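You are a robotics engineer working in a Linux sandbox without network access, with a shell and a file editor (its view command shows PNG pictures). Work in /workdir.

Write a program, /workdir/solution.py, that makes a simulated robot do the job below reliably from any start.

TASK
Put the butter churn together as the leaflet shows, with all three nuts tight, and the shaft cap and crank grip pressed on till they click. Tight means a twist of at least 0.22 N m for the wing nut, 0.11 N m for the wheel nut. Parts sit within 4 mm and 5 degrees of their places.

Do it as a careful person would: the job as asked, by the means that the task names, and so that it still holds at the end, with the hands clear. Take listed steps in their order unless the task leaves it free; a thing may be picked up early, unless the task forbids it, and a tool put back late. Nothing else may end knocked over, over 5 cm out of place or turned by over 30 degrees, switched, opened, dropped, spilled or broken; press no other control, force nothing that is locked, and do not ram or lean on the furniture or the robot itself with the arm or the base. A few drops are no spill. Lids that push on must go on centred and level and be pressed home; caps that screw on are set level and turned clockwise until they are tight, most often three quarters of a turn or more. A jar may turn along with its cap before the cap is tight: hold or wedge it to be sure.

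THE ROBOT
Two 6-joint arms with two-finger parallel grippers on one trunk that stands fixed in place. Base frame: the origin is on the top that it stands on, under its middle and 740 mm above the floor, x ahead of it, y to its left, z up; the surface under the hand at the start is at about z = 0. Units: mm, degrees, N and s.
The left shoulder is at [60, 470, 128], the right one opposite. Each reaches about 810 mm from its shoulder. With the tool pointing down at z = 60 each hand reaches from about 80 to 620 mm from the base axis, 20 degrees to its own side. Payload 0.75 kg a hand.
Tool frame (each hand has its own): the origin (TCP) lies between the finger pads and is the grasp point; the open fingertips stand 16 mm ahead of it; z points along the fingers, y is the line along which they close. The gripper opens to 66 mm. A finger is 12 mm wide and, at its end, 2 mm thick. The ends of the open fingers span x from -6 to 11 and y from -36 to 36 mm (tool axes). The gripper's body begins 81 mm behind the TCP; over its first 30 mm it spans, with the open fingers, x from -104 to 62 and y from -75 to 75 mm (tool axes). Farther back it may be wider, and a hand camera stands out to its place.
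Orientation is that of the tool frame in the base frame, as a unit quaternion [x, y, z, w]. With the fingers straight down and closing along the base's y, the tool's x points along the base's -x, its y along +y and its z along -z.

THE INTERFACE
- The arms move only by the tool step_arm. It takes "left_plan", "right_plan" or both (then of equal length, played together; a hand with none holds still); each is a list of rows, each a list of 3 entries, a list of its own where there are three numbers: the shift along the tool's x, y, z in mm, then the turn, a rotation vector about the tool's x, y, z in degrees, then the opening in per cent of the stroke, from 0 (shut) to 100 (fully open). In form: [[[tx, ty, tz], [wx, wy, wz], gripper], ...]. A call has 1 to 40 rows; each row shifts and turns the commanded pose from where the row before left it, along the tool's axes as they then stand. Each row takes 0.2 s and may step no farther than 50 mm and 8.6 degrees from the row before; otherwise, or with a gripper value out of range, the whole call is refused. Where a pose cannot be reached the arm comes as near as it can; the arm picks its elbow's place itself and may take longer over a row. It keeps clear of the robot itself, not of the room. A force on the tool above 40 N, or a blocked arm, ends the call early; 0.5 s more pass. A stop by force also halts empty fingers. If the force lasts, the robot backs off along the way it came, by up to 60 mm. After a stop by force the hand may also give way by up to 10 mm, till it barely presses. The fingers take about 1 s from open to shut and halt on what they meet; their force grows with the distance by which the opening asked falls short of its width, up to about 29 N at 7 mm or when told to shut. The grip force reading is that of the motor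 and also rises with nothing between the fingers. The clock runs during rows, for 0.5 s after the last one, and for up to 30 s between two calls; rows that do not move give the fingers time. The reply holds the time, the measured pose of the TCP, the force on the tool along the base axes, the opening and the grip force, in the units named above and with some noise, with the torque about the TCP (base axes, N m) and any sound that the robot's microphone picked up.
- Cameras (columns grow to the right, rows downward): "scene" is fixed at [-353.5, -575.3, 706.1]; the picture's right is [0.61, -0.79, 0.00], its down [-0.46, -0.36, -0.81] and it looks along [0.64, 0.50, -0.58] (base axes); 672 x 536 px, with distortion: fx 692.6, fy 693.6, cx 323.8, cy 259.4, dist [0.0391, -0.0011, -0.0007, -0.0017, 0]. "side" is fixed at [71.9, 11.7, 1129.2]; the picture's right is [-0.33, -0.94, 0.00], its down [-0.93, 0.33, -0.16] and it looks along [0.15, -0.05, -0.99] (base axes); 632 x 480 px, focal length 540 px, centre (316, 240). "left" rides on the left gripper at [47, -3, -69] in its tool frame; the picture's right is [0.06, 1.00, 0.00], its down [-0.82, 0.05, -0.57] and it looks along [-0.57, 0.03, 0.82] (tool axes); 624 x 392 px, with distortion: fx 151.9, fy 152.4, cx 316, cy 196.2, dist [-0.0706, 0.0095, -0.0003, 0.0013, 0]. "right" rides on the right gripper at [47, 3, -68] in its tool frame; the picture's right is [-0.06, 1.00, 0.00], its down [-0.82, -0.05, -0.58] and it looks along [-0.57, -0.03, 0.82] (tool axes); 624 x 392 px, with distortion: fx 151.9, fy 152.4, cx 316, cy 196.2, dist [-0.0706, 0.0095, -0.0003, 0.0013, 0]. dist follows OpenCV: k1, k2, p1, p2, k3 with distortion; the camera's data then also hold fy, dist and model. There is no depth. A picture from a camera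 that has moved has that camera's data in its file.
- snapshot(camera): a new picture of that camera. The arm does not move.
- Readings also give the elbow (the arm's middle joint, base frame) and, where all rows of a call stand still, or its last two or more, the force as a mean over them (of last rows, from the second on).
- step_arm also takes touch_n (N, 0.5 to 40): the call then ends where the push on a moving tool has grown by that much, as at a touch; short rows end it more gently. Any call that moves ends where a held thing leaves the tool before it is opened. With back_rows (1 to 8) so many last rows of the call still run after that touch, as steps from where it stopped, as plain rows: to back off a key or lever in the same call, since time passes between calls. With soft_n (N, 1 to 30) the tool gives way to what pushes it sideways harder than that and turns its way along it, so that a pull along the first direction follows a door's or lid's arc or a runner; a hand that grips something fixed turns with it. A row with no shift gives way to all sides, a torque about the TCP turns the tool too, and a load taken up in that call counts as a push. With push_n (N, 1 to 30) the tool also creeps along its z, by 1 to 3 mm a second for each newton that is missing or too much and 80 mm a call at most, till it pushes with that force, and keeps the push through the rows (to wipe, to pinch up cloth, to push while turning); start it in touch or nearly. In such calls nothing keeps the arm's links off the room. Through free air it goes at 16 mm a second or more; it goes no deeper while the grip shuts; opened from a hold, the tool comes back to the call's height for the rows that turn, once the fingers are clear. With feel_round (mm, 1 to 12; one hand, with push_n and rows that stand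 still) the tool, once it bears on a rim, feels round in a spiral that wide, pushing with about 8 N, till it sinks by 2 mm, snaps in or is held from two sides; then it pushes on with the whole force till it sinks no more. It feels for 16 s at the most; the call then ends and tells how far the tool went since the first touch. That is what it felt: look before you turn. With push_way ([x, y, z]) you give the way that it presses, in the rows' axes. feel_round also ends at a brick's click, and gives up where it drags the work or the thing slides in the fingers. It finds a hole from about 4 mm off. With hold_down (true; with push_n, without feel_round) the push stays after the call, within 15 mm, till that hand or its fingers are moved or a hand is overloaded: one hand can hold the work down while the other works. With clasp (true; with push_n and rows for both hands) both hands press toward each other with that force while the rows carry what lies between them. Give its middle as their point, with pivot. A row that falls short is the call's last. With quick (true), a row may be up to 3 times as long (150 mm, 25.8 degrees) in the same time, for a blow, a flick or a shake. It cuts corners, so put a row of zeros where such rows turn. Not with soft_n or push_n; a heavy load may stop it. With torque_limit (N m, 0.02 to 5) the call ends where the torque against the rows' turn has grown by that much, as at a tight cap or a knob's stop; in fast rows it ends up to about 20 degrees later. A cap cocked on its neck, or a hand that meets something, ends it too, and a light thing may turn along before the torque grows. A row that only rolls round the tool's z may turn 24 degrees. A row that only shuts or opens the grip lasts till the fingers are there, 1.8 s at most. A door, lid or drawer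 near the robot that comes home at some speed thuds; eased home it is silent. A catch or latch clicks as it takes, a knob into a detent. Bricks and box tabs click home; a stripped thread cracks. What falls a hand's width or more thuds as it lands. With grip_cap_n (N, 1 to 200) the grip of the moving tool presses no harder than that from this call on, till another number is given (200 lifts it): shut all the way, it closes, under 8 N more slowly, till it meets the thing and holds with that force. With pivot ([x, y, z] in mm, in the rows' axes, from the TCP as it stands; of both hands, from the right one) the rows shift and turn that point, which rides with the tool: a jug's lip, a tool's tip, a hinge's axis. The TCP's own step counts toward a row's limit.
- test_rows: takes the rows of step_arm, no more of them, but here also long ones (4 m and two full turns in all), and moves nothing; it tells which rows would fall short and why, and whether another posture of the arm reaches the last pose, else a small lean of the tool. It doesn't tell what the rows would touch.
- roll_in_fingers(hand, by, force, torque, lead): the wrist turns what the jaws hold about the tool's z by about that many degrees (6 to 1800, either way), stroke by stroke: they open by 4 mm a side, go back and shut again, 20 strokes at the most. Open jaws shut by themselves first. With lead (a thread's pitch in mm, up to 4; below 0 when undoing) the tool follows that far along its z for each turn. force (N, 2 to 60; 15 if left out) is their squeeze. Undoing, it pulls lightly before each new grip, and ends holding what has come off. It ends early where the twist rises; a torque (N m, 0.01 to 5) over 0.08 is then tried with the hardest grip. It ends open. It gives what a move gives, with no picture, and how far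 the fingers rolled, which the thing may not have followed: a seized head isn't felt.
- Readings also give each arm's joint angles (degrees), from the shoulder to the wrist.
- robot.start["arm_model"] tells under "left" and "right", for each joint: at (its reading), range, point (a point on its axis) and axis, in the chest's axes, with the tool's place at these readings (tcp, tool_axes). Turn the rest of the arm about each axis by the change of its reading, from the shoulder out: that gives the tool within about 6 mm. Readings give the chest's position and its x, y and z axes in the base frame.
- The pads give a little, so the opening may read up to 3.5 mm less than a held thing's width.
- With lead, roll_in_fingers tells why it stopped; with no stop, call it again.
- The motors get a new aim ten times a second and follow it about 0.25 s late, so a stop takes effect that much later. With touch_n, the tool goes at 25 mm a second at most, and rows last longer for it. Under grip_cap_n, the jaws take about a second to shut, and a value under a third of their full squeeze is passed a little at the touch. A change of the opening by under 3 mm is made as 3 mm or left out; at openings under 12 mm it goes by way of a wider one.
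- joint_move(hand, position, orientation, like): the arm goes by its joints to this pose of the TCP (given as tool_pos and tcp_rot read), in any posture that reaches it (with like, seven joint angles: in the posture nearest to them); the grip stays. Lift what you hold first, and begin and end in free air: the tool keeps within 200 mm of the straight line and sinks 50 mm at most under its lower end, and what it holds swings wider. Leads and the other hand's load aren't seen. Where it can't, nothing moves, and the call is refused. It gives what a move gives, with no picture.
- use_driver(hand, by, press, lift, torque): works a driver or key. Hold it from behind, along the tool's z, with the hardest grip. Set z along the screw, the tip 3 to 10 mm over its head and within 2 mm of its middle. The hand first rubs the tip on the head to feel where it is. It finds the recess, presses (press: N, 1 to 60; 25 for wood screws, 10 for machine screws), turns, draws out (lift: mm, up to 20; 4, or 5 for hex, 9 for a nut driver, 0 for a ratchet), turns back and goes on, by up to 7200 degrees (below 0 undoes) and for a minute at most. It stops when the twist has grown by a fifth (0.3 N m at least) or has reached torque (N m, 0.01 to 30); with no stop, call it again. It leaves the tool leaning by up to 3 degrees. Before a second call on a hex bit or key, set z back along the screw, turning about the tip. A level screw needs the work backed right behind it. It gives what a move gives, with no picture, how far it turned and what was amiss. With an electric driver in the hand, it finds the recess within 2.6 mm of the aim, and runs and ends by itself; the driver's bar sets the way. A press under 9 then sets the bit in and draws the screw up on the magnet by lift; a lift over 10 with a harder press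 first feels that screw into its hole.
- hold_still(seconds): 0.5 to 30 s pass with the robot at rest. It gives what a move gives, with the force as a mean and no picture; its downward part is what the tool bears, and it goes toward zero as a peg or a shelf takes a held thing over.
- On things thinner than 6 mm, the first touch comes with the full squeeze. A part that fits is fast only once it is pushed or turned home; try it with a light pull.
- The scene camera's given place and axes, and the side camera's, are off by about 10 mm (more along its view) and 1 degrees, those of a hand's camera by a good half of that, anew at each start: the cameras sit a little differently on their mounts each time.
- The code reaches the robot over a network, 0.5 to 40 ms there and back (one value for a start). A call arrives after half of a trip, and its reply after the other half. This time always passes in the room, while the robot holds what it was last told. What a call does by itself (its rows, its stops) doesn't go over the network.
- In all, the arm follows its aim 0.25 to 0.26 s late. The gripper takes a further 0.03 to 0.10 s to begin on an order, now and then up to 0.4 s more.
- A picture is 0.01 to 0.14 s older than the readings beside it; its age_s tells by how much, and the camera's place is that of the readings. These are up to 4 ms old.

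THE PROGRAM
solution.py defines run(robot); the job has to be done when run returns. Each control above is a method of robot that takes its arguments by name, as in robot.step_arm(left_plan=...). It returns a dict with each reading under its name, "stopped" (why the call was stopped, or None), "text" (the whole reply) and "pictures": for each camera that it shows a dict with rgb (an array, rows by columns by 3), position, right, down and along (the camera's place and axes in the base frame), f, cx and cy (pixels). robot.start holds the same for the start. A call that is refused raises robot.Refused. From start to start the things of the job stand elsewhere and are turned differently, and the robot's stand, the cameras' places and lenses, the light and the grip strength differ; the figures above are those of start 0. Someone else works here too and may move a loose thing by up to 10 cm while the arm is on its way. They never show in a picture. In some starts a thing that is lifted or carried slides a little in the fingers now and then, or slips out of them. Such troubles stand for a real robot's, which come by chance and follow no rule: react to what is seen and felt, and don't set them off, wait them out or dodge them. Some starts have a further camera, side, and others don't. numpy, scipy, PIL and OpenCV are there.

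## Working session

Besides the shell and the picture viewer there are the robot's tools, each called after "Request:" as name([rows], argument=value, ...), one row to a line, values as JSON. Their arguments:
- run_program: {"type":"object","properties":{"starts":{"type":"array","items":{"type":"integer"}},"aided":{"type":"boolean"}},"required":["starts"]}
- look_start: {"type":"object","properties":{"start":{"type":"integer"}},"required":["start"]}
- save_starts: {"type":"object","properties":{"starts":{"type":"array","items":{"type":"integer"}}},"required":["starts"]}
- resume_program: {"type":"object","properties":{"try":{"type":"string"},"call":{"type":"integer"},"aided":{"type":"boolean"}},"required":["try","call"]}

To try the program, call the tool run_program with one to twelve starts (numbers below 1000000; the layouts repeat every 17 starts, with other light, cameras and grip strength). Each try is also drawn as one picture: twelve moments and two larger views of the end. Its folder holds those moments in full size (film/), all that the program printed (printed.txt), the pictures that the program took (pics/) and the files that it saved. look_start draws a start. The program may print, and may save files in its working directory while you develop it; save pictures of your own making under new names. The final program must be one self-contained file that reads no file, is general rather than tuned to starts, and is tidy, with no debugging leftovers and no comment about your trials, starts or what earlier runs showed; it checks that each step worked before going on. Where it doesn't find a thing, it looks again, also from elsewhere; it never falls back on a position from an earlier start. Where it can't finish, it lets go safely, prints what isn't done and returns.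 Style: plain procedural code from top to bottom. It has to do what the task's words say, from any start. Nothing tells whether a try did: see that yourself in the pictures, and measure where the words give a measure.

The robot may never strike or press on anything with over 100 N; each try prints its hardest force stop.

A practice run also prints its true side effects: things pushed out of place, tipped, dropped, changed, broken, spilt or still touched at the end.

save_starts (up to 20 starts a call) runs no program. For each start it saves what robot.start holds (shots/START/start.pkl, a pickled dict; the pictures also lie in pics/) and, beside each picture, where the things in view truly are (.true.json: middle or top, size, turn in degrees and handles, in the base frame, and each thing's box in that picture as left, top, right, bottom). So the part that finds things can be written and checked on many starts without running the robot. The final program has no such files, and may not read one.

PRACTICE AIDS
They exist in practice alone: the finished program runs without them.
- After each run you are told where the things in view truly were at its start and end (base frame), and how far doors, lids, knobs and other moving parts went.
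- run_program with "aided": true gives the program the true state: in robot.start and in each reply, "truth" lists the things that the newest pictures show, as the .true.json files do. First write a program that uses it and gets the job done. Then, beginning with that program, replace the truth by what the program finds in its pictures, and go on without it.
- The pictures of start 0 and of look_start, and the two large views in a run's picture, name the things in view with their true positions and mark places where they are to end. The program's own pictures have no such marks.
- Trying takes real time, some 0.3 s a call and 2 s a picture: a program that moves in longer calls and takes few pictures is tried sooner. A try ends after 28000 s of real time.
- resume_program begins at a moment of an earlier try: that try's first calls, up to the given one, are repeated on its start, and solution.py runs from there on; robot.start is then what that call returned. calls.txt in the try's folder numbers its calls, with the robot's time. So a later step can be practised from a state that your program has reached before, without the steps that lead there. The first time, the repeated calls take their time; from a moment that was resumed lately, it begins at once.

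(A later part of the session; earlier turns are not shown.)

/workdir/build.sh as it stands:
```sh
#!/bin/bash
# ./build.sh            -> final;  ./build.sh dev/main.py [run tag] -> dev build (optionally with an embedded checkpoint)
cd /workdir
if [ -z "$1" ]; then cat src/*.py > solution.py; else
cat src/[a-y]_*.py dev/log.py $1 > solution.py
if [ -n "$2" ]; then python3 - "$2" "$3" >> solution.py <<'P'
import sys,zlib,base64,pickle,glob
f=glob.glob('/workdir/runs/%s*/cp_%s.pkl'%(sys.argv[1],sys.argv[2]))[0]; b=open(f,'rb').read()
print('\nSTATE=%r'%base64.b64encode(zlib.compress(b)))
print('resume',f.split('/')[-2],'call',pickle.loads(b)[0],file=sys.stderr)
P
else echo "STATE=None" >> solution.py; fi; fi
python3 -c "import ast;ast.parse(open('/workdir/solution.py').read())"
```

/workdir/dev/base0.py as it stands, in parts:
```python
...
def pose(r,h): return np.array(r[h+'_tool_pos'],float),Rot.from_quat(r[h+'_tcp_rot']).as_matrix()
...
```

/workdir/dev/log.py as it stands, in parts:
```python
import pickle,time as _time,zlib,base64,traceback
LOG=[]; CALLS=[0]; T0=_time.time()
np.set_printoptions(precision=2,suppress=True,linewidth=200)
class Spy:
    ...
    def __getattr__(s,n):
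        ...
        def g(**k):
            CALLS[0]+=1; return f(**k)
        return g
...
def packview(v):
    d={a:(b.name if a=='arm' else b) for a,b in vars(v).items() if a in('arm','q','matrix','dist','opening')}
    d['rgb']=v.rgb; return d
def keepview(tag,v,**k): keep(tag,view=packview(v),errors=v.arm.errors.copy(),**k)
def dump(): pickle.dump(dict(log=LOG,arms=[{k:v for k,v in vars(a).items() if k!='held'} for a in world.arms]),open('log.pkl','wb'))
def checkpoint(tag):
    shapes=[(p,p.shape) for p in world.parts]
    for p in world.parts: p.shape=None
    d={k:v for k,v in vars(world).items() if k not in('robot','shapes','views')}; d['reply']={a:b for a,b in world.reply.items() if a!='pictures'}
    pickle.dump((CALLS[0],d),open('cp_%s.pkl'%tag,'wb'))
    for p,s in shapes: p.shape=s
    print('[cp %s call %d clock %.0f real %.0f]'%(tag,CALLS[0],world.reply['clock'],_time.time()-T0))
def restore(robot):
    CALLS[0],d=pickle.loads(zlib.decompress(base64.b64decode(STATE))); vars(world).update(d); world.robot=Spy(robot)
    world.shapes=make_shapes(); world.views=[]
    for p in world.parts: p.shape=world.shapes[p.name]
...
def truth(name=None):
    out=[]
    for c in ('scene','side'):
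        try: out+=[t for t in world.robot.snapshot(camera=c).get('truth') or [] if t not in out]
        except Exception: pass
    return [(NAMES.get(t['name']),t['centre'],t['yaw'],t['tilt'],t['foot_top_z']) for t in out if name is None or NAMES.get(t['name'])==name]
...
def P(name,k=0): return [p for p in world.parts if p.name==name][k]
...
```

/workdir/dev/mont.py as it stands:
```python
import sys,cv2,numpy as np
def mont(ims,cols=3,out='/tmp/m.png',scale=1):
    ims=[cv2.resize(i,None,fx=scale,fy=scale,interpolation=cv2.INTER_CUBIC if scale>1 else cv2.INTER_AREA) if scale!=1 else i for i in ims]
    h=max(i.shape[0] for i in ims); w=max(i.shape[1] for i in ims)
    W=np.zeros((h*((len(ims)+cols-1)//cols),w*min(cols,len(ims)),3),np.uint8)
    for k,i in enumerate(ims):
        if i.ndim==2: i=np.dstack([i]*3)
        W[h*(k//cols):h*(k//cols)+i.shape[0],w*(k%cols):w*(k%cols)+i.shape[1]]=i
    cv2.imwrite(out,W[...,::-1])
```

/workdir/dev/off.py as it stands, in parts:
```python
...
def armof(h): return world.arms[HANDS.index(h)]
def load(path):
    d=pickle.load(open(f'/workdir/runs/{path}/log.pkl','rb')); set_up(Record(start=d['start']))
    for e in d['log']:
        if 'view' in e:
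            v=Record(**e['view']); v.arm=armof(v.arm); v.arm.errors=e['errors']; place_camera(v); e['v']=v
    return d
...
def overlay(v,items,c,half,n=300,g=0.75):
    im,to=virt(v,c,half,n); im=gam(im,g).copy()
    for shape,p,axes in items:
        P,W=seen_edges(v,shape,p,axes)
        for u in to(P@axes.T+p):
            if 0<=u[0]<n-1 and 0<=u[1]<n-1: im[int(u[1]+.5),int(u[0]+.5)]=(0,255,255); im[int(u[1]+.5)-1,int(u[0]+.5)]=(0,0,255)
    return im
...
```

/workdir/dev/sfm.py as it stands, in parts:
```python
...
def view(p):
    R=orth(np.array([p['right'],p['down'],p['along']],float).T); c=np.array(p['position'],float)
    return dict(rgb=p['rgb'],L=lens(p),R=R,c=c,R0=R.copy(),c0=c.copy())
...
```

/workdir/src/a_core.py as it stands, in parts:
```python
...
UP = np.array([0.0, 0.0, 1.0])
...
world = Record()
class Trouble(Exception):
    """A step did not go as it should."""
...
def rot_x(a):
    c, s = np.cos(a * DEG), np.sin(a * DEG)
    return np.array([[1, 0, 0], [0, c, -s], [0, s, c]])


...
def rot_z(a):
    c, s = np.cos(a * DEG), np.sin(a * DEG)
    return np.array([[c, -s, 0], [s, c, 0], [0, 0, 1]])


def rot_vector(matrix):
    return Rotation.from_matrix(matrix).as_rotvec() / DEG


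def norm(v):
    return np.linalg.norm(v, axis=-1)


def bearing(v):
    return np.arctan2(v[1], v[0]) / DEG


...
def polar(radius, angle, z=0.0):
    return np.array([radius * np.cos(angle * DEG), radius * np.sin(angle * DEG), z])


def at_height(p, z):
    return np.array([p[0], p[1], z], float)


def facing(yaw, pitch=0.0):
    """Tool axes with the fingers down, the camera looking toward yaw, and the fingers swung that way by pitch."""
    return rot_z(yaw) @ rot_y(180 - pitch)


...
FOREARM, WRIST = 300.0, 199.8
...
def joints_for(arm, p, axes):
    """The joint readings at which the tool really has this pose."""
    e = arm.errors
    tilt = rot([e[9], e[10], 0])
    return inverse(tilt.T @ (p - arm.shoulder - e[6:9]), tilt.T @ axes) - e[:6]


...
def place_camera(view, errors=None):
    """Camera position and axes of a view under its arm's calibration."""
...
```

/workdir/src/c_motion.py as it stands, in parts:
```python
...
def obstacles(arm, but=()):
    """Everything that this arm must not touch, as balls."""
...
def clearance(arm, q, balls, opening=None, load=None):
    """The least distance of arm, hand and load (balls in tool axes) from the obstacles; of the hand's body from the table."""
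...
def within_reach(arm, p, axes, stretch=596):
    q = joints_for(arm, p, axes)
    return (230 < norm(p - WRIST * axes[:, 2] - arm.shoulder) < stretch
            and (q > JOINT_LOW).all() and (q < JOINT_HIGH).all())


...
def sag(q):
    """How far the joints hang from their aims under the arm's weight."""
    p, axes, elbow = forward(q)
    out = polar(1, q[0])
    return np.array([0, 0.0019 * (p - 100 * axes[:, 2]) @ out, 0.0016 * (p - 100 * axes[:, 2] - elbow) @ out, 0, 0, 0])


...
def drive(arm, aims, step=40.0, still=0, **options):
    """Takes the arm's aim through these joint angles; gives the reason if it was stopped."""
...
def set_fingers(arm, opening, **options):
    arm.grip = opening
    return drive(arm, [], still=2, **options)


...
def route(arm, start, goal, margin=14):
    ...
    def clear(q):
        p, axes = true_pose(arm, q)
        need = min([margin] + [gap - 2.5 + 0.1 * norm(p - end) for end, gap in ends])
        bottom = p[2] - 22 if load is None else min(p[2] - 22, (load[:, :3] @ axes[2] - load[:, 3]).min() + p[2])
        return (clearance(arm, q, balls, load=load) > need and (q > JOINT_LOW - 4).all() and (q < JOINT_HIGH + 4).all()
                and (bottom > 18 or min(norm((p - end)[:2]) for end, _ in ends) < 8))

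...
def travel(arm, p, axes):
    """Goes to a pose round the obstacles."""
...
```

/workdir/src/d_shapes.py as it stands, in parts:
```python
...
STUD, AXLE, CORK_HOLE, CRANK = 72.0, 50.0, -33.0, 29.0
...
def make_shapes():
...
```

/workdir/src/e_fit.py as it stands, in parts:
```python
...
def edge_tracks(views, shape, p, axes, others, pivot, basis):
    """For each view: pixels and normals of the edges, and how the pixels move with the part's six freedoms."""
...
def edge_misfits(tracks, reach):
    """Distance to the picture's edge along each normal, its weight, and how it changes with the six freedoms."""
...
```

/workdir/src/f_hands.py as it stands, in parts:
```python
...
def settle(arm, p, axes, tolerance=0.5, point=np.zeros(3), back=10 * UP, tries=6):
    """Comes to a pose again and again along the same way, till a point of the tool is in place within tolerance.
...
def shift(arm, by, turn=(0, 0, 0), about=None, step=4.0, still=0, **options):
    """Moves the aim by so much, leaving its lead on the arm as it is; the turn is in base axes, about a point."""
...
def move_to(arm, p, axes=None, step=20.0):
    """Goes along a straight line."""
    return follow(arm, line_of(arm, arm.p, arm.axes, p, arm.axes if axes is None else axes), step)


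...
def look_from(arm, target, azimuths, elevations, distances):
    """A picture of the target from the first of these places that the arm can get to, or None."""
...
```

```bash
cd /workdir && python3 - <<'E'
s=open('dev/log.py').read()
s=s.replace("CALLS[0]+=1; return f(**k)","CALLS[0]+=1; SNAPS[0]+=n=='snapshot'; return f(**k)").replace("CALLS=[0];","CALLS=[0]; SNAPS=[0];")
s=s.replace("d['rgb']=v.rgb; return d","d['snap']=getattr(v,'snap',None); d['errors']=v.arm.errors.copy(); return d")
s=s.replace("dict(log=LOG,arms","dict(log=LOG,snaps=SNAPS[0],arms")
s+='''
_look=look
def look(arm):
    v=_look(arm); v.snap=SNAPS[0]; return v
_fit=fit
def fit(views,shape,p,axes,spread,others=(),pivot=None,basis=np.eye(3),search=True):
    r=_fit(views,shape,p,axes,spread,others,pivot,basis,search)
    LOG.append(dict(tag='fit',call=CALLS[0],name=[k for k,s in world.shapes.items() if s is shape][0],views=[packview(v) for v in views],p0=p,axes0=axes,spread=spread,pivot=pivot,basis=basis,others=[(o.name,o.p,o.axes) for o in others],out=r))
    if VERBOSE: print('   fit#%d %s n%d'%(sum(e['tag']=='fit' for e in LOG)-1,LOG[-1]['name'],len(views)),r[0],'d',r[0]-p,rot_vector(r[1]@axes.T),'s %.2f'%r[2])
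    return r
VERBOSE=True
def note(*a): print('  ',*a)
'''
open('dev/log.py','w').write(s)
s=open('dev/off.py').read()
s+='''
import cv2 as _cv
def loadrun(prefix):
    f=sorted(glob.glob(f'/workdir/runs/{prefix}*/log.pkl'))[0]; d=pickle.load(open(f,'rb')); d['dir']=f[:-8]
    world.arms=[Record(**a) for a in d['arms']]; world.shapes=make_shapes()
    d['pics']=sorted(glob.glob(d['dir']+'/pics/*.png'),key=lambda n:int(n.split('/')[-1].split('_')[0]))[-d['snaps']:]
    d['fits']=[e for e in d['log'] if e['tag']=='fit']
    return d
def unpack(d,v):
    v=Record(**v); v.arm=armof(v.arm); place_camera(v,v.errors); f=d['pics'][v.snap-1]; assert v.arm.name in f,f
    v.rgb=_cv.imread(f)[...,::-1].copy(); return v
def showfit(d,k,half=None,n=330,maxv=4,at=None):
    e=d['fits'][k]; s=world.shapes[e['name']]; p,A,sc=e['out']; c=p+A@np.array(at if at is not None else [0,0,(s.height-10)/2],float)
    if at is None and len(s.edges): c=p+A@((s.edges[:,:3].max(0)+s.edges[:,:3].min(0))/2)
    out=[]
    for v in e['views'][:maxv]:
        im=overlay(unpack(d,v),[(s,p,A)],c,half or 1.3*max(s.radius,np.ptp(s.edges[:,2])/2),n); _cv.putText(im,'%d %s %.2f'%(k,e['name'],sc),(3,12),0,.45,(255,255,0)); out.append(im)
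    return out
'''
open('dev/off.py','w').write(s)
E
cat > dev/sf.py <<'E'
from off import *
d=loadrun(sys.argv[1]); ims=[]
for a in sys.argv[2:]:
    a=a.split(':'); ims+=showfit(d,int(a[0]),float(a[1]) if len(a)>1 and a[1] else None,at=eval(a[2]) if len(a)>2 else None)
mont(ims,4)
E
cat > src/g_handle.py <<'E'
# ---------------------------------------------------------------- taking parts and setting them down

# How each upright part is taken: radius and height of the point between the pads, the lowest level for the
# fingertips, the width there, and the bearings of the closing line.
ALL_ROUND = range(0, 180, 15)
GRIPS = {
    "jar": (50.5, 97, 82, 3, range(0, 360, 15)),
    "shaft": (0, 124, 110, 7, ALL_ROUND),
    "paddle": (27, 23, 15, 6, range(0, 360, 90)),
    "seal": (49.2, 12, 3, 11.6, range(0, 360, 15)),
    "lid": (0, 21, 16, 24, ALL_ROUND),
    "wing nut": (0, 7, 2.5, 15.6, [90]),
    "cork": (0, 19, 13, 26, ALL_ROUND),
    "pinion": (0, 6, 2.5, 26.5, [0]),
    "cap": (0, 8, 3, 16, ALL_ROUND),
    "spacer": (0, 7, 2.5, 19, ALL_ROUND),
    "wheel": (0, 15, 11.5, 22, range(45, 136, 15)),
    "wheel nut": (0, 16, 10, 22.6, np.arange(22.5, 180, 45)),
    "grip": (0, 39, 28, 20.6, ALL_ROUND),
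}
# For a part on its side: the height along its axis at which it is taken, and the width there.
LYING_GRIPS = {"wing nut": (15.5, 36), "grip": (38, 20.6)}


def upright(part):
    return part.axes[2, 2] > 0.9


def grasps(part, pitches, rolls=(0,)):
    """The ways to take a part: pose of the tool, the point between the pads and the part's width there."""
    if upright(part):
        radius, height, floor, width, bearings = GRIPS[part.name]
        own = bearing(part.axes[:, 0])
        spots = [(part.p + part.axes @ polar(radius, b, height), own + b + 90 * (part.name == "paddle")) for b in bearings]
        floor += part.p[2]
    else:
        height, width = LYING_GRIPS[part.name]
        spots, floor = [(part.p + height * part.axes[:, 2], bearing(part.axes[:, 2]) + 90)], 1.5
    for point, closing in spots:
        for yaw in (closing + 90, closing - 90):
            for pitch in pitches:
                for roll in rolls:
                    axes = facing(yaw, pitch) @ rot_x(roll)
                    tip = floor + 6 * abs(axes[2, 0]) + (width / 2 + 2) * abs(axes[2, 1])
                    beyond = max((point[2] - tip) / -axes[2, 2], 2.5)
                    p = point + (beyond - 16) * axes[:, 2]
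                    yield Record(p=p, axes=axes, point=point, width=width, opening=width + 16, pitch=pitch, roll=roll,
                                 rise=max(part.p[2] + (part.shape.balls @ np.r_[part.axes[2], 1]).max() - tip, 0) + 16,
                                 in_hand=(part.p - p) @ axes, in_hand_axes=axes.T @ part.axes)


def strain_of_pose(arm, p, axes, rise, opening, balls, margin):
    """How awkward it is to come down to a pose from above; None if it cannot be done."""
    if not (within_reach(arm, p, axes, 598) and within_reach(arm, p + rise * UP, axes, 598)):
        return None
    q = joints_for(arm, p, axes)
    gap = min(clearance(arm, q, balls, opening), clearance(arm, joints_for(arm, p + rise * UP, axes), balls, opening))
    if gap < margin:
        return None
    stretch = norm(p - WRIST * axes[:, 2] - arm.shoulder)
    return 0.05 * abs(q[5]) + 0.1 * abs(q[3]) + 0.5 * max(stretch - 575, 0) + 1.5 * max(14 - gap, 0)


def ranked_grasps(arm, part, pitches, rolls=(0,)):
    balls, ranked = obstacles(arm, but=[part]), []
    for grasp in grasps(part, pitches, rolls):
        cost = strain_of_pose(arm, grasp.p, grasp.axes, grasp.rise, grasp.opening, balls, 3)
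        if cost is not None:
            grasp.cost = cost + 0.6 * abs(abs(grasp.pitch) - min(np.abs(pitches))) + 2 * abs(grasp.roll)
            ranked.append(grasp)
    return sorted(ranked, key=lambda grasp: grasp.cost)


def holding_pose(hold, p, axes):
    """The tool's pose that puts a held part at this pose."""
    tool = axes @ hold.in_hand_axes.T
    return p - tool @ hold.in_hand, tool


def neighbours(part, within=130):
    return [other for other in world.parts if other is not part and other.found and norm((other.p - part.p)[:2]) < within]


def refit(part, views, spread=3.0, search=True):
    """Fits a part that rests on the table to some views; gives the support."""
    yaw = 2 * spread if part.shape.period or not upright(part) else 0
    pivot = part.p + part.axes[:, 2] * (part.shape.height - 10) / 2
    part.p, part.axes, support = fit(views, part.shape, part.p, part.axes, [spread, spread, 0, 0, 0, yaw], neighbours(part),
                                     pivot, search=search)
    return support


def carry_along(arm):
    """Updates the held part's pose from the tool's."""
    part = arm.held
    part.p, part.axes = arm.p + arm.axes @ part.in_hand, arm.axes @ part.in_hand_axes


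def take(arm, part, grasp):
    """Takes a part from the table with the grasp, as it lies now, and lifts it a little."""
    set_fingers(arm, grasp.opening)
    p, axes = holding_pose(grasp, part.p, part.axes)
    travel(arm, p + (grasp.rise + 10) * UP, axes)
    views = [look(arm)]
    refit(part, views)
    p, axes = holding_pose(grasp, part.p, part.axes)
    settle(arm, p + grasp.rise * UP, axes, 0.9, tries=3)
    shift(arm, p - arm.p, step=8)
    if abs(p[2] - arm.p[2]) > 1.2:
        shift(arm, (p[2] - arm.p[2]) * UP)
    note('at grasp', (arm.p - p) @ axes)
    refit(part, views + [look(arm)], 1.5)
    set_fingers(arm, 0)
    note('opening', arm.opening, world.reply[arm.name + '_grip_force'])
    arm.held = part
    part.in_hand, part.in_hand_axes = (part.p - arm.p) @ arm.axes, arm.axes.T @ part.axes
    part.pinch = (grasp.point - grasp.p) @ grasp.axes
    part.in_hand[1] = grasp.in_hand[1]
    move_to(arm, arm.p + 30 * UP, step=8)
    measure_hold(arm, look(arm))


def measure_hold(arm, view, spread=(1.5, 1.5, 0.3, 1.5, 2, 3)):
    part = arm.held
    p, axes = view.p + view.axes @ part.in_hand, view.axes @ part.in_hand_axes
    spread = np.array(spread) * [1, 1, 1, 1, 1, part.shape.period > 0 or part.name in ("jar", "seal")]
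    p, axes, support = fit([view], part.shape, p, axes, spread, (), view.p + view.axes @ part.pinch, view.axes)
    part.in_hand, part.in_hand_axes = (p - view.p) @ view.axes, view.axes.T @ axes
    carry_along(arm)
    return support


def relax(arm):
    """Takes the strain out of the arm where it stands."""
    drive(arm, [arm.q - sag(arm.q)], 4)


def let_go(arm, opening, rise):
    carry_along(arm)
    relax(arm)
    set_fingers(arm, opening)
    arm.held = None
    move_to(arm, arm.p + rise * UP, step=10)


def pull_base(arm, base, length):
    """Draws the base toward the arm's shoulder by its nearer stud."""
    stud = min((base.p + base.axes @ [side * STUD, 0, 85] for side in (1, -1)), key=lambda p: norm(p - arm.shoulder))
    out = bearing(stud - arm.shoulder)
    pitch = next(a for a in range(0, 40, 5) if within_reach(arm, stud + 90 * UP, facing(out, a), 592))
    axes = facing(out, pitch)
    set_fingers(arm, 30)
    travel(arm, stud + 100 * UP, axes)
    settle(arm, stud + 90 * UP, axes, 1.5, tries=2)
    move_to(arm, stud)
    set_fingers(arm, 0)
    start = arm.p
    for _ in range(12):
        left = length - norm((arm.p - start)[:2])
        if left < 6:
            break
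        shift(arm, polar(-min(left, 25), out) + (start[2] - arm.p[2]) * UP, step=5)
        note('pull', arm.p - start, arm.force, arm.aim - arm.q, truth('base'))
    relax(arm)
    set_fingers(arm, 30)
    base.p = base.p + at_height(arm.p - start, 0)
    move_to(arm, arm.p + 95 * UP)


E
cat > dev/m4.py <<'E'
def run(robot):
  try:
    restore(robot); L,R=world.arms; rb=world.robot
    for a in world.arms: a.settled=(np.zeros(6),np.zeros(6))
    b=P('base'); pull_base(L,b,70)
    t=truth('base')[0]; b.p=at_height(t[1],0); b.axes=rot_z(t[2])
    V=[look_from(L,b.p+30*UP,[az,az+30],[50,65],[200]) for az in(100,190)]; V=[v for v in V if v]
    refit(b,V); checkpoint('pulled')
    j=P('jar'); v=look_from(L,j.p+40*UP,[150,180,90],[60],[200]); t=truth('jar')[0]; print(t); j.p=at_height(t[1],0)
    g=ranked_grasps(L,j,[0])[0]; set_fingers(L,g.opening); travel(L,g.p+40*UP,g.axes);t=truth('jar')[0]; print(t); j.p=at_height(t[1],0)
    g=ranked_grasps(L,j,[0])[0]; take(L,j,g); print(truth('jar'),L.force); checkpoint('jar_up')
  finally: dump()
E
./build.sh dev/m4.py 008 cal
```

```text
resume 008_start9 call 70
```

Request:
resume_program(try="008_start9", call=70, aided=true)

```text
start 9: the program ran to its end; ended at 179 s after 43 calls; force stops 0; side effects: ch jar is still touched; picture: runs/012_start9/film.png
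truly, at the start (base frame, mm): churn base middle [330.0, 13.0, 74.0], turned -93.0 degrees; churn jar middle [329.0, 239.0, 56.0], turned -6.0 degrees; churn shaft middle [450.0, 180.0, 83.0], turned -90.0 degrees; churn paddle middle [545.0, 288.0, 15.0], turned -66.0 degrees; churn paddle middle [499.0, 448.0, 15.0], turned 19.0 degrees; seal ring middle [338.0, 422.0, 7.0], turned 133.0 degrees; churn lid middle [302.0, -211.0, 28.0], turned -90.0 degrees; small pinion middle [418.0, -346.0, 8.0], turned 45.0 degrees; spacer bush middle [430.0, -228.0, 6.0], turned 157.0 degrees; crank wheel middle [609.0, -457.0, 14.0], turned 40.0 degrees; cork stopper middle [221.0, 174.0, 13.0], turned 16.0 degrees; wing nut middle [448.0, -28.0, 8.0], turned 122.0 degrees; wing nut middle [511.0, -425.0, 8.0], turned 8.0 degrees; shaft cap middle [200.0, 292.0, 8.0], turned -69.0 degrees; wheel nut middle [593.0, -309.0, 11.0], turned -77.0 degrees; crank grip middle [130.0, -68.0, 10.0], turned 177.0 degrees
truly, at the end (base frame, mm): churn base middle [310.0, 64.0, 74.0], turned -78.0 degrees; churn jar middle [323.0, 242.0, 79.0], turned -11.0 degrees; churn shaft middle [450.0, 180.0, 83.0], turned -90.0 degrees; churn paddle middle [545.0, 288.0, 15.0], turned -66.0 degrees; churn paddle middle [499.0, 448.0, 15.0], turned 19.0 degrees; seal ring middle [338.0, 422.0, 7.0], turned 133.0 degrees; churn lid middle [302.0, -211.0, 28.0], turned -90.0 degrees; small pinion middle [418.0, -346.0, 8.0], turned 45.0 degrees; spacer bush middle [430.0, -228.0, 6.0], turned 157.0 degrees; crank wheel middle [609.0, -457.0, 14.0], turned 40.0 degrees; cork stopper middle [221.0, 174.0, 13.0], turned 16.0 degrees; wing nut middle [448.0, -28.0, 8.0], turned 122.0 degrees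; wing nut middle [511.0, -425.0, 8.0], turned 8.0 degrees; shaft cap middle [200.0, 292.0, 8.0], turned -69.0 degrees; wheel nut middle [593.0, -309.0, 11.0], turned -77.0 degrees; crank grip middle [130.0, -68.0, 10.0], turned 177.0 degrees
   pull [-9.81 12.05 -0.19] [ 10.7 -12.8   3.1] [ 0.09 -1.19  0.94  0.01  0.99  0.24] [('base', [326.0, 24.0, 74.0], -89.0, 0, [0.0, 148.0])]
   pull [-24.96  31.4   -0.53] [  9.  -13.8   2.7] [ 0.2  -1.3   1.    0.09  1.05  0.25] [('base', [319.0, 43.0, 74.0], -83.0, 0, [0.0, 148.0])]
   pull [-40.99  53.89  -1.41] [  9.1 -12.3   1.4] [ 0.28 -1.17  0.52 -0.08  1.05  0.14] [('base', [310.0, 64.0, 74.0], -78.0, 0, [0.0, 148.0])]
   fit#0 base n2 [310.91  63.97   0.  ] d [ 0.91 -0.03  0.  ] [ 0.    0.   -0.43] s 0.69
[cp pulled call 93 clock 158 real 15]
('jar', [329.0, 239.0, 56.0], -6.0, 0, [0.0, 112.0])
('jar', [329.0, 239.0, 56.0], -6.0, 0, [0.0, 112.0])
   fit#1 jar n1 [330.22 239.5    0.  ] d [1.22 0.5  0.  ] [0. 0. 0.] s 0.52
   at grasp [ 0.16 -0.01 -0.23]
   fit#2 jar n2 [330.42 239.52   0.  ] d [0.21 0.02 0.  ] [0. 0. 0.] s 0.48
   opening 3.1 32.9
   fit#3 jar n1 [323.24 243.95  23.03] d [-3.63  2.96 -0.55] [ 0.4  -0.18 -3.96] s 0.47
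[('jar', [323.0, 242.0, 79.0], -11.0, 1, [22.0, 137.0])] [ 1.4 -0.9 -9.6]
[cp jar_up call 113 clock 179 real 28]
```

View /workdir/runs/010_start9/film.png

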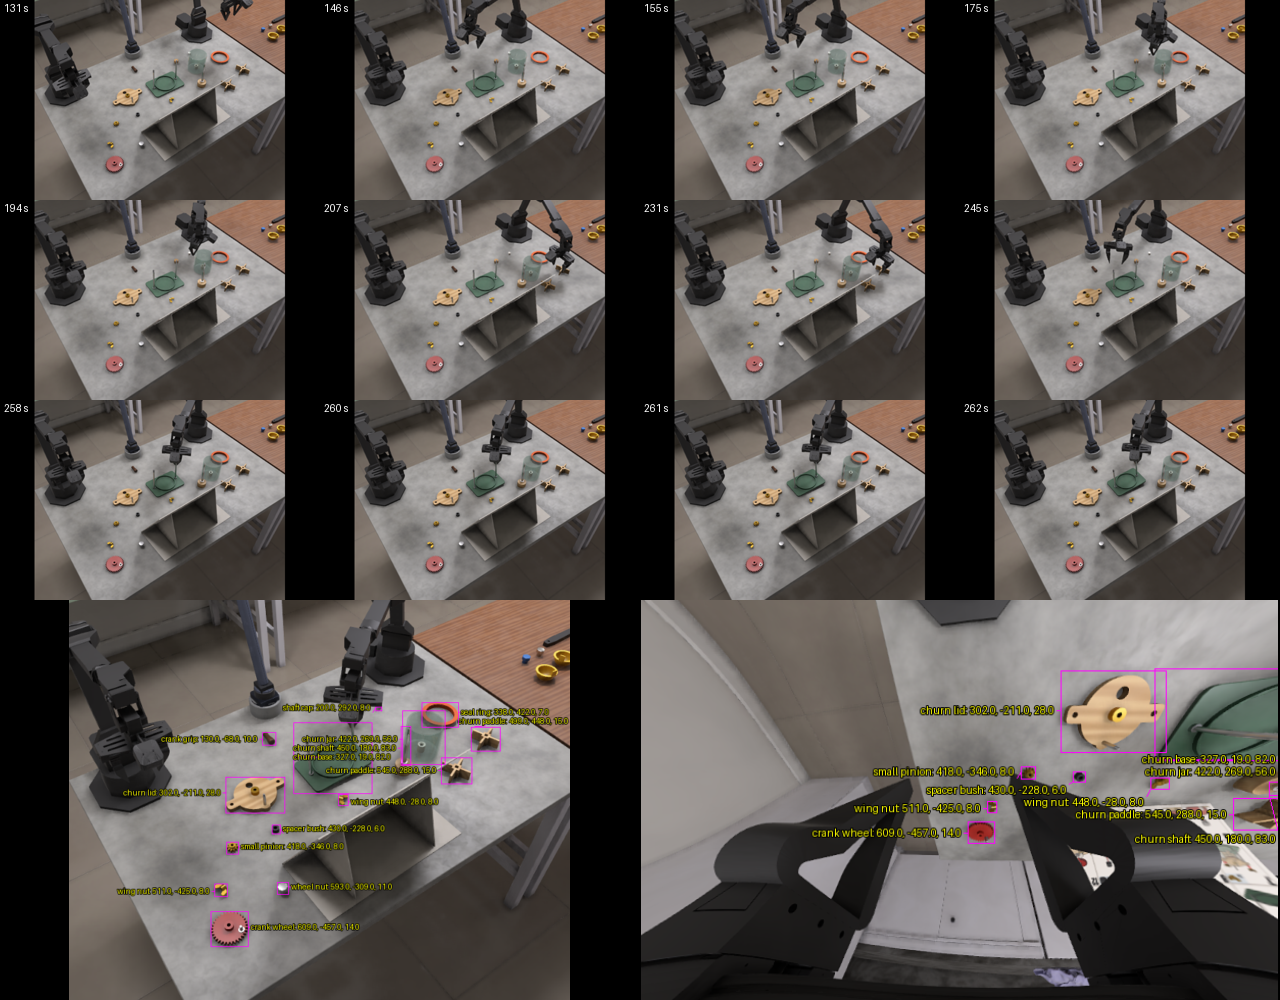

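```bash
cd /workdir/dev && python3 sf.py 012 1 2 3 && cp /tmp/m.png /tmp/m1.png
```

```text
(no output)
```

View /tmp/m1.png

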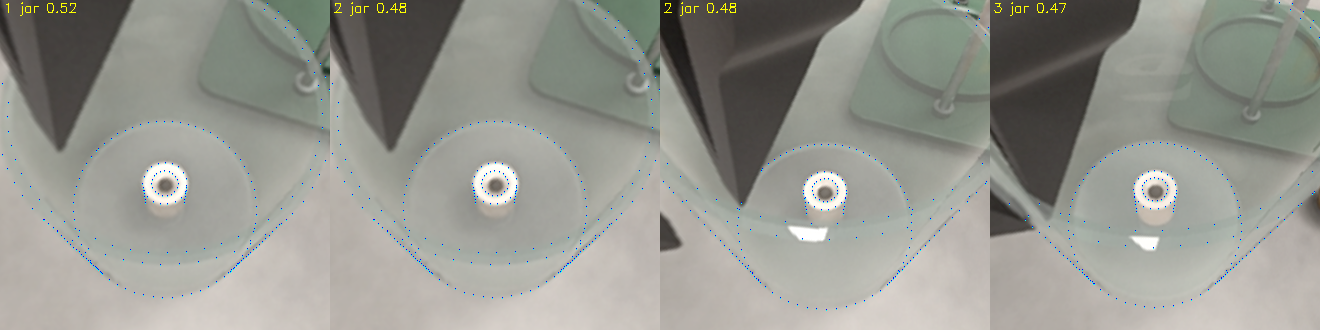

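```bash
cd /workdir && python3 - <<'E'
s=open('src/c_motion.py').read()
s=s.replace("need = min([margin] + [gap - 2.5 + 0.1 * norm(p - end) for end, gap in ends])","need = min([margin] + [min(gap - 2.5 + 0.3 * norm(p - end), max(gap, 0) - 2.5 + 0.1 * norm(p - end))\n                               for end, gap in ends])")
open('src/c_motion.py','w').write(s)
E
cat > src/h_seat.py <<'E'
# ---------------------------------------------------------------- putting a part in its place

def named(name):
    return next(part for part in world.parts if part.name == name)


def seat_poses(part, yaw):
    """The turns at which a part fits, when it fits at this yaw."""
    period = part.shape.period or 15
    return [rot_z(yaw + k * period) for k in range(int(360 / period))]


def plan_fitting(arm, part, p, yaw, rise, pitches=(0,)):
    """A grasp, and the part's axes in its place, that suit both ends of the way."""
    balls, best = obstacles(arm, but=[part]), None
    for grasp in ranked_grasps(arm, part, pitches)[:12]:
        for axes in seat_poses(part, yaw):
            cost = strain_of_pose(arm, *holding_pose(grasp, p, axes), rise, grasp.opening, balls, 0.5)
            if cost is not None and (best is None or cost + grasp.cost < best[0]):
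                best = cost + grasp.cost, grasp, axes
    return best and best[1:]


def gauge(view, parts):
    """Shifts a view's camera so that parts of known pose line up in it."""
    tracks = [track for part in parts for track in edge_tracks([view], part.shape, part.p, part.axes,
                                                               neighbours(part), part.p, np.eye(3))]
    total = np.zeros(3)
    if tracks:
        for reach in (3, 2, 2):
            moved_tracks = [(s, pixels + motion[:, :, :3] @ total, n, motion) for s, pixels, n, motion in tracks]
            misfit, weight, change = edge_misfits(moved_tracks, reach)
            a, step = change[:, :3], np.zeros(3)
            for _ in range(3):
                w = weight / (1 + ((misfit - a @ step) / 0.6) ** 2) / 1.5 ** 2
                step = np.linalg.solve(a.T @ (a * w[:, None]) + np.diag([0.5, 0.5, 8.0]), a.T @ (w * misfit) - total * [0.5, 0.5, 8.0])
            total += step
    return total


def put_on(arm, part, p, axes, entry, hosts, depth=None, tolerance=0.5):
    """Lowers the held part onto its place; entry is how far above the place it first meets something."""
    hover = (entry + 5) * UP
    travel(arm, *holding_pose(part, p + hover + 10 * UP, axes))
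    for attempt in range(4):
        tool_p, tool = holding_pose(part, p + hover, axes)
        settle(arm, tool_p, tool, 1.5, part.in_hand, tries=2)
        view = look(arm)
        measure_hold(arm, view)
        slip = gauge(view, hosts)
        tool_p, tool = holding_pose(part, p + at_height(slip, 0) + hover, axes)
        miss = settle(arm, tool_p, tool, tolerance, part.in_hand)
        carry_along(arm)
        note('gauge', slip, 'miss', miss, 'part', part.p - p, truth(part.name))
        shift(arm, (p[2] + max(entry - 7, -3) - part.p[2]) * UP)
        carry_along(arm)
        note('entered', part.p - p, entry, arm.force)
        if part.p[2] - p[2] < max(entry - 3, 1.5):
            break
        move_to(arm, arm.p + 12 * UP)
    else:
        raise Trouble("the %s does not go on" % part.name)
    shift(arm, (p[2] + (depth or -3) - part.p[2]) * UP, step=6)
    carry_along(arm)
    note('down', part.p - p, arm.force, truth(part.name))


def inspect(arm, part, at, spread, distance, elevations=(35, 50), count=3, pivot=None):
    """Looks at a point of a part from several sides and fits it."""
    target = part.p + part.axes @ at
    home = bearing(arm.shoulder - target)
    views = [look_from(arm, target, home + side + np.array([0, 20, -20]), elevations, [distance, 1.3 * distance])
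             for side in ((-45, 45), (-70, 0, 70))[count - 2]]
    views = [view for view in views if view]
    part.p, part.axes, support = fit(views, part.shape, part.p, part.axes, spread, neighbours(part), pivot)
    return views, support


E
cat > dev/m5.py <<'E'
def run(robot):
  try:
    restore(robot); L,R=world.arms; rb=world.robot
    b=P('base'); j=L.held
    seat=b.p+10*UP; balls=obstacles(L)
    c=[(strain_of_pose(L,*holding_pose(j,seat,A),30,20,balls,.5),A) for A in seat_poses(j,0)]; A=min([x for x in c if x[0] is not None],key=lambda x:x[0])[1]
    put_on(L,j,seat,A,5.5,[b],tolerance=1); let_go(L,20,45)
    inspect(L,j,[0,0,60],[2,2,1,0,0,0],190,(55,65),2); note(truth('jar')); checkpoint('jar')
    s=P('shaft'); seat=j.p+6.5*UP
    g,A=plan_fitting(L,s,seat,0,130); take(L,s,g); note(truth('shaft')); checkpoint('shaft_up')
    put_on(L,s,seat,A,25,[j],depth=-4); let_go(L,25,60)
    inspect(L,s,[0,0,135],[0,0,2,2,2,20],100,(15,30),3); note(truth('shaft'))
    checkpoint('shaft')
  finally: dump()
E
./build.sh dev/m5.py 012 jar_up
```

```text
resume 012_start9 call 113
```

Request:
resume_program(try="012_start9", call=113, aided=true)

```text
start 9: the program ran to its end; ended at 260 s after 62 calls; force stops 0; side effects: none; picture: runs/013_start9/film.png
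truly, at the start (base frame, mm): churn base middle [330.0, 13.0, 74.0], turned -93.0 degrees; churn jar middle [329.0, 239.0, 56.0], turned -6.0 degrees; churn shaft middle [450.0, 180.0, 83.0], turned -90.0 degrees; churn paddle middle [545.0, 288.0, 15.0], turned -66.0 degrees; churn paddle middle [499.0, 448.0, 15.0], turned 19.0 degrees; seal ring middle [338.0, 422.0, 7.0], turned 133.0 degrees; churn lid middle [302.0, -211.0, 28.0], turned -90.0 degrees; small pinion middle [418.0, -346.0, 8.0], turned 45.0 degrees; spacer bush middle [430.0, -228.0, 6.0], turned 157.0 degrees; crank wheel middle [609.0, -457.0, 14.0], turned 40.0 degrees; cork stopper middle [221.0, 174.0, 13.0], turned 16.0 degrees; wing nut middle [448.0, -28.0, 8.0], turned 122.0 degrees; wing nut middle [511.0, -425.0, 8.0], turned 8.0 degrees; shaft cap middle [200.0, 292.0, 8.0], turned -69.0 degrees; wheel nut middle [593.0, -309.0, 11.0], turned -77.0 degrees; crank grip middle [130.0, -68.0, 10.0], turned 177.0 degrees
truly, at the end (base frame, mm): churn base middle [310.0, 64.0, 74.0], turned -78.0 degrees; churn jar middle [311.0, 63.0, 66.0], turned -62.0 degrees; churn shaft middle [311.0, 63.0, 96.0], turned -90.0 degrees; churn paddle middle [545.0, 288.0, 15.0], turned -66.0 degrees; churn paddle middle [499.0, 448.0, 15.0], turned 19.0 degrees; seal ring middle [338.0, 422.0, 7.0], turned 133.0 degrees; churn lid middle [302.0, -211.0, 28.0], turned -90.0 degrees; small pinion middle [418.0, -346.0, 8.0], turned 45.0 degrees; spacer bush middle [430.0, -228.0, 6.0], turned 157.0 degrees; crank wheel middle [609.0, -457.0, 14.0], turned 40.0 degrees; cork stopper middle [221.0, 174.0, 13.0], turned 16.0 degrees; wing nut middle [448.0, -28.0, 8.0], turned 122.0 degrees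; wing nut middle [511.0, -425.0, 8.0], turned 8.0 degrees; shaft cap middle [200.0, 292.0, 8.0], turned -69.0 degrees; wheel nut middle [593.0, -309.0, 11.0], turned -77.0 degrees; crank grip middle [130.0, -68.0, 10.0], turned 177.0 degrees
   fit#0 jar n1 [310.78  64.33  13.62] d [-0.12 -0.45 -0.42] [ 0.17 -0.13  0.59] s 0.58
   gauge [-0.24  0.05 -0.15] miss [ 0.55 -0.74  1.67] part [ 0.3  -0.69 12.17] [('jar', [311.0, 63.0, 78.0], -62.0, 1, [22.0, 135.0]), ('jar', [311.0, 63.0, 78.0], -62.0, 1, [21.0, 135.0])]
   entered [ 0.49 -1.27  1.9 ] 5.5 [ 4.9 -4.8 -2.8]
   down [ 0.7  -1.59 -0.15] [ 6.1 -6.7  3.4] [('jar', [311.0, 63.0, 67.0], -62.0, 1, [10.0, 123.0])]
   fit#1 jar n2 [311.74  61.62   9.55] d [ 0.13 -0.76 -0.31] [0. 0. 0.] s 0.55
   [('jar', [311.0, 63.0, 66.0], -62.0, 0, [10.0, 122.0])]
[cp jar call 135 clock 206 real 35]
   fit#2 shaft n1 [450.52 179.71   4.  ] d [ 0.52 -0.29  0.  ] [ 0.    0.   -1.63] s 0.66
   at grasp [ 0.88 -0.88 -1.15]
   fit#3 shaft n2 [450.66 179.72   4.  ] d [0.13 0.01 0.  ] [0.   0.   1.21] s 0.66
   opening 6.5 33.1
   fit#4 shaft n1 [450.64 178.39  27.98] d [ 1.99 -2.13 -0.01] [-0.9  -1.09  0.47] s 0.54
   [('shaft', [449.0, 180.0, 107.0], -90.0, 1, [28.0, 186.0])]
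[cp shaft_up call 149 clock 223 real 44]
   fit#5 shaft n1 [313.37  60.29  46.24] d [ 0.64 -1.    0.02] [-0.68 -0.64 -0.24] s 0.50
   gauge [-0.21  0.3  -0.23] miss [ 0.37  0.16 -0.08] part [ 0.16  0.46 29.92] [('shaft', [311.0, 62.0, 125.0], -90.0, 1, [46.0, 204.0])]
   entered [-0.09  0.15 18.2 ] 25 [ 0.8 -0.9  2.1]
   down [ 1.01 -1.38  0.6 ] [ 3.  -4.  11.4] [('shaft', [312.0, 61.0, 96.0], -90.0, 1, [17.0, 175.0])]
   fit#6 shaft n3 [312.75  60.25  16.28] d [ 0.    0.   -0.37] [-1.   -0.31 11.23] s 0.36
   [('shaft', [311.0, 63.0, 96.0], -90.0, 0, [17.0, 175.0])]
[cp shaft call 175 clock 260 real 64]
```

```bash
cd /workdir/dev && python3 sf.py 013 1 4:45:[0,0,80] 5:40:[0,0,40] 6:30:[0,0,135] 0
```

```text
(no output)
```

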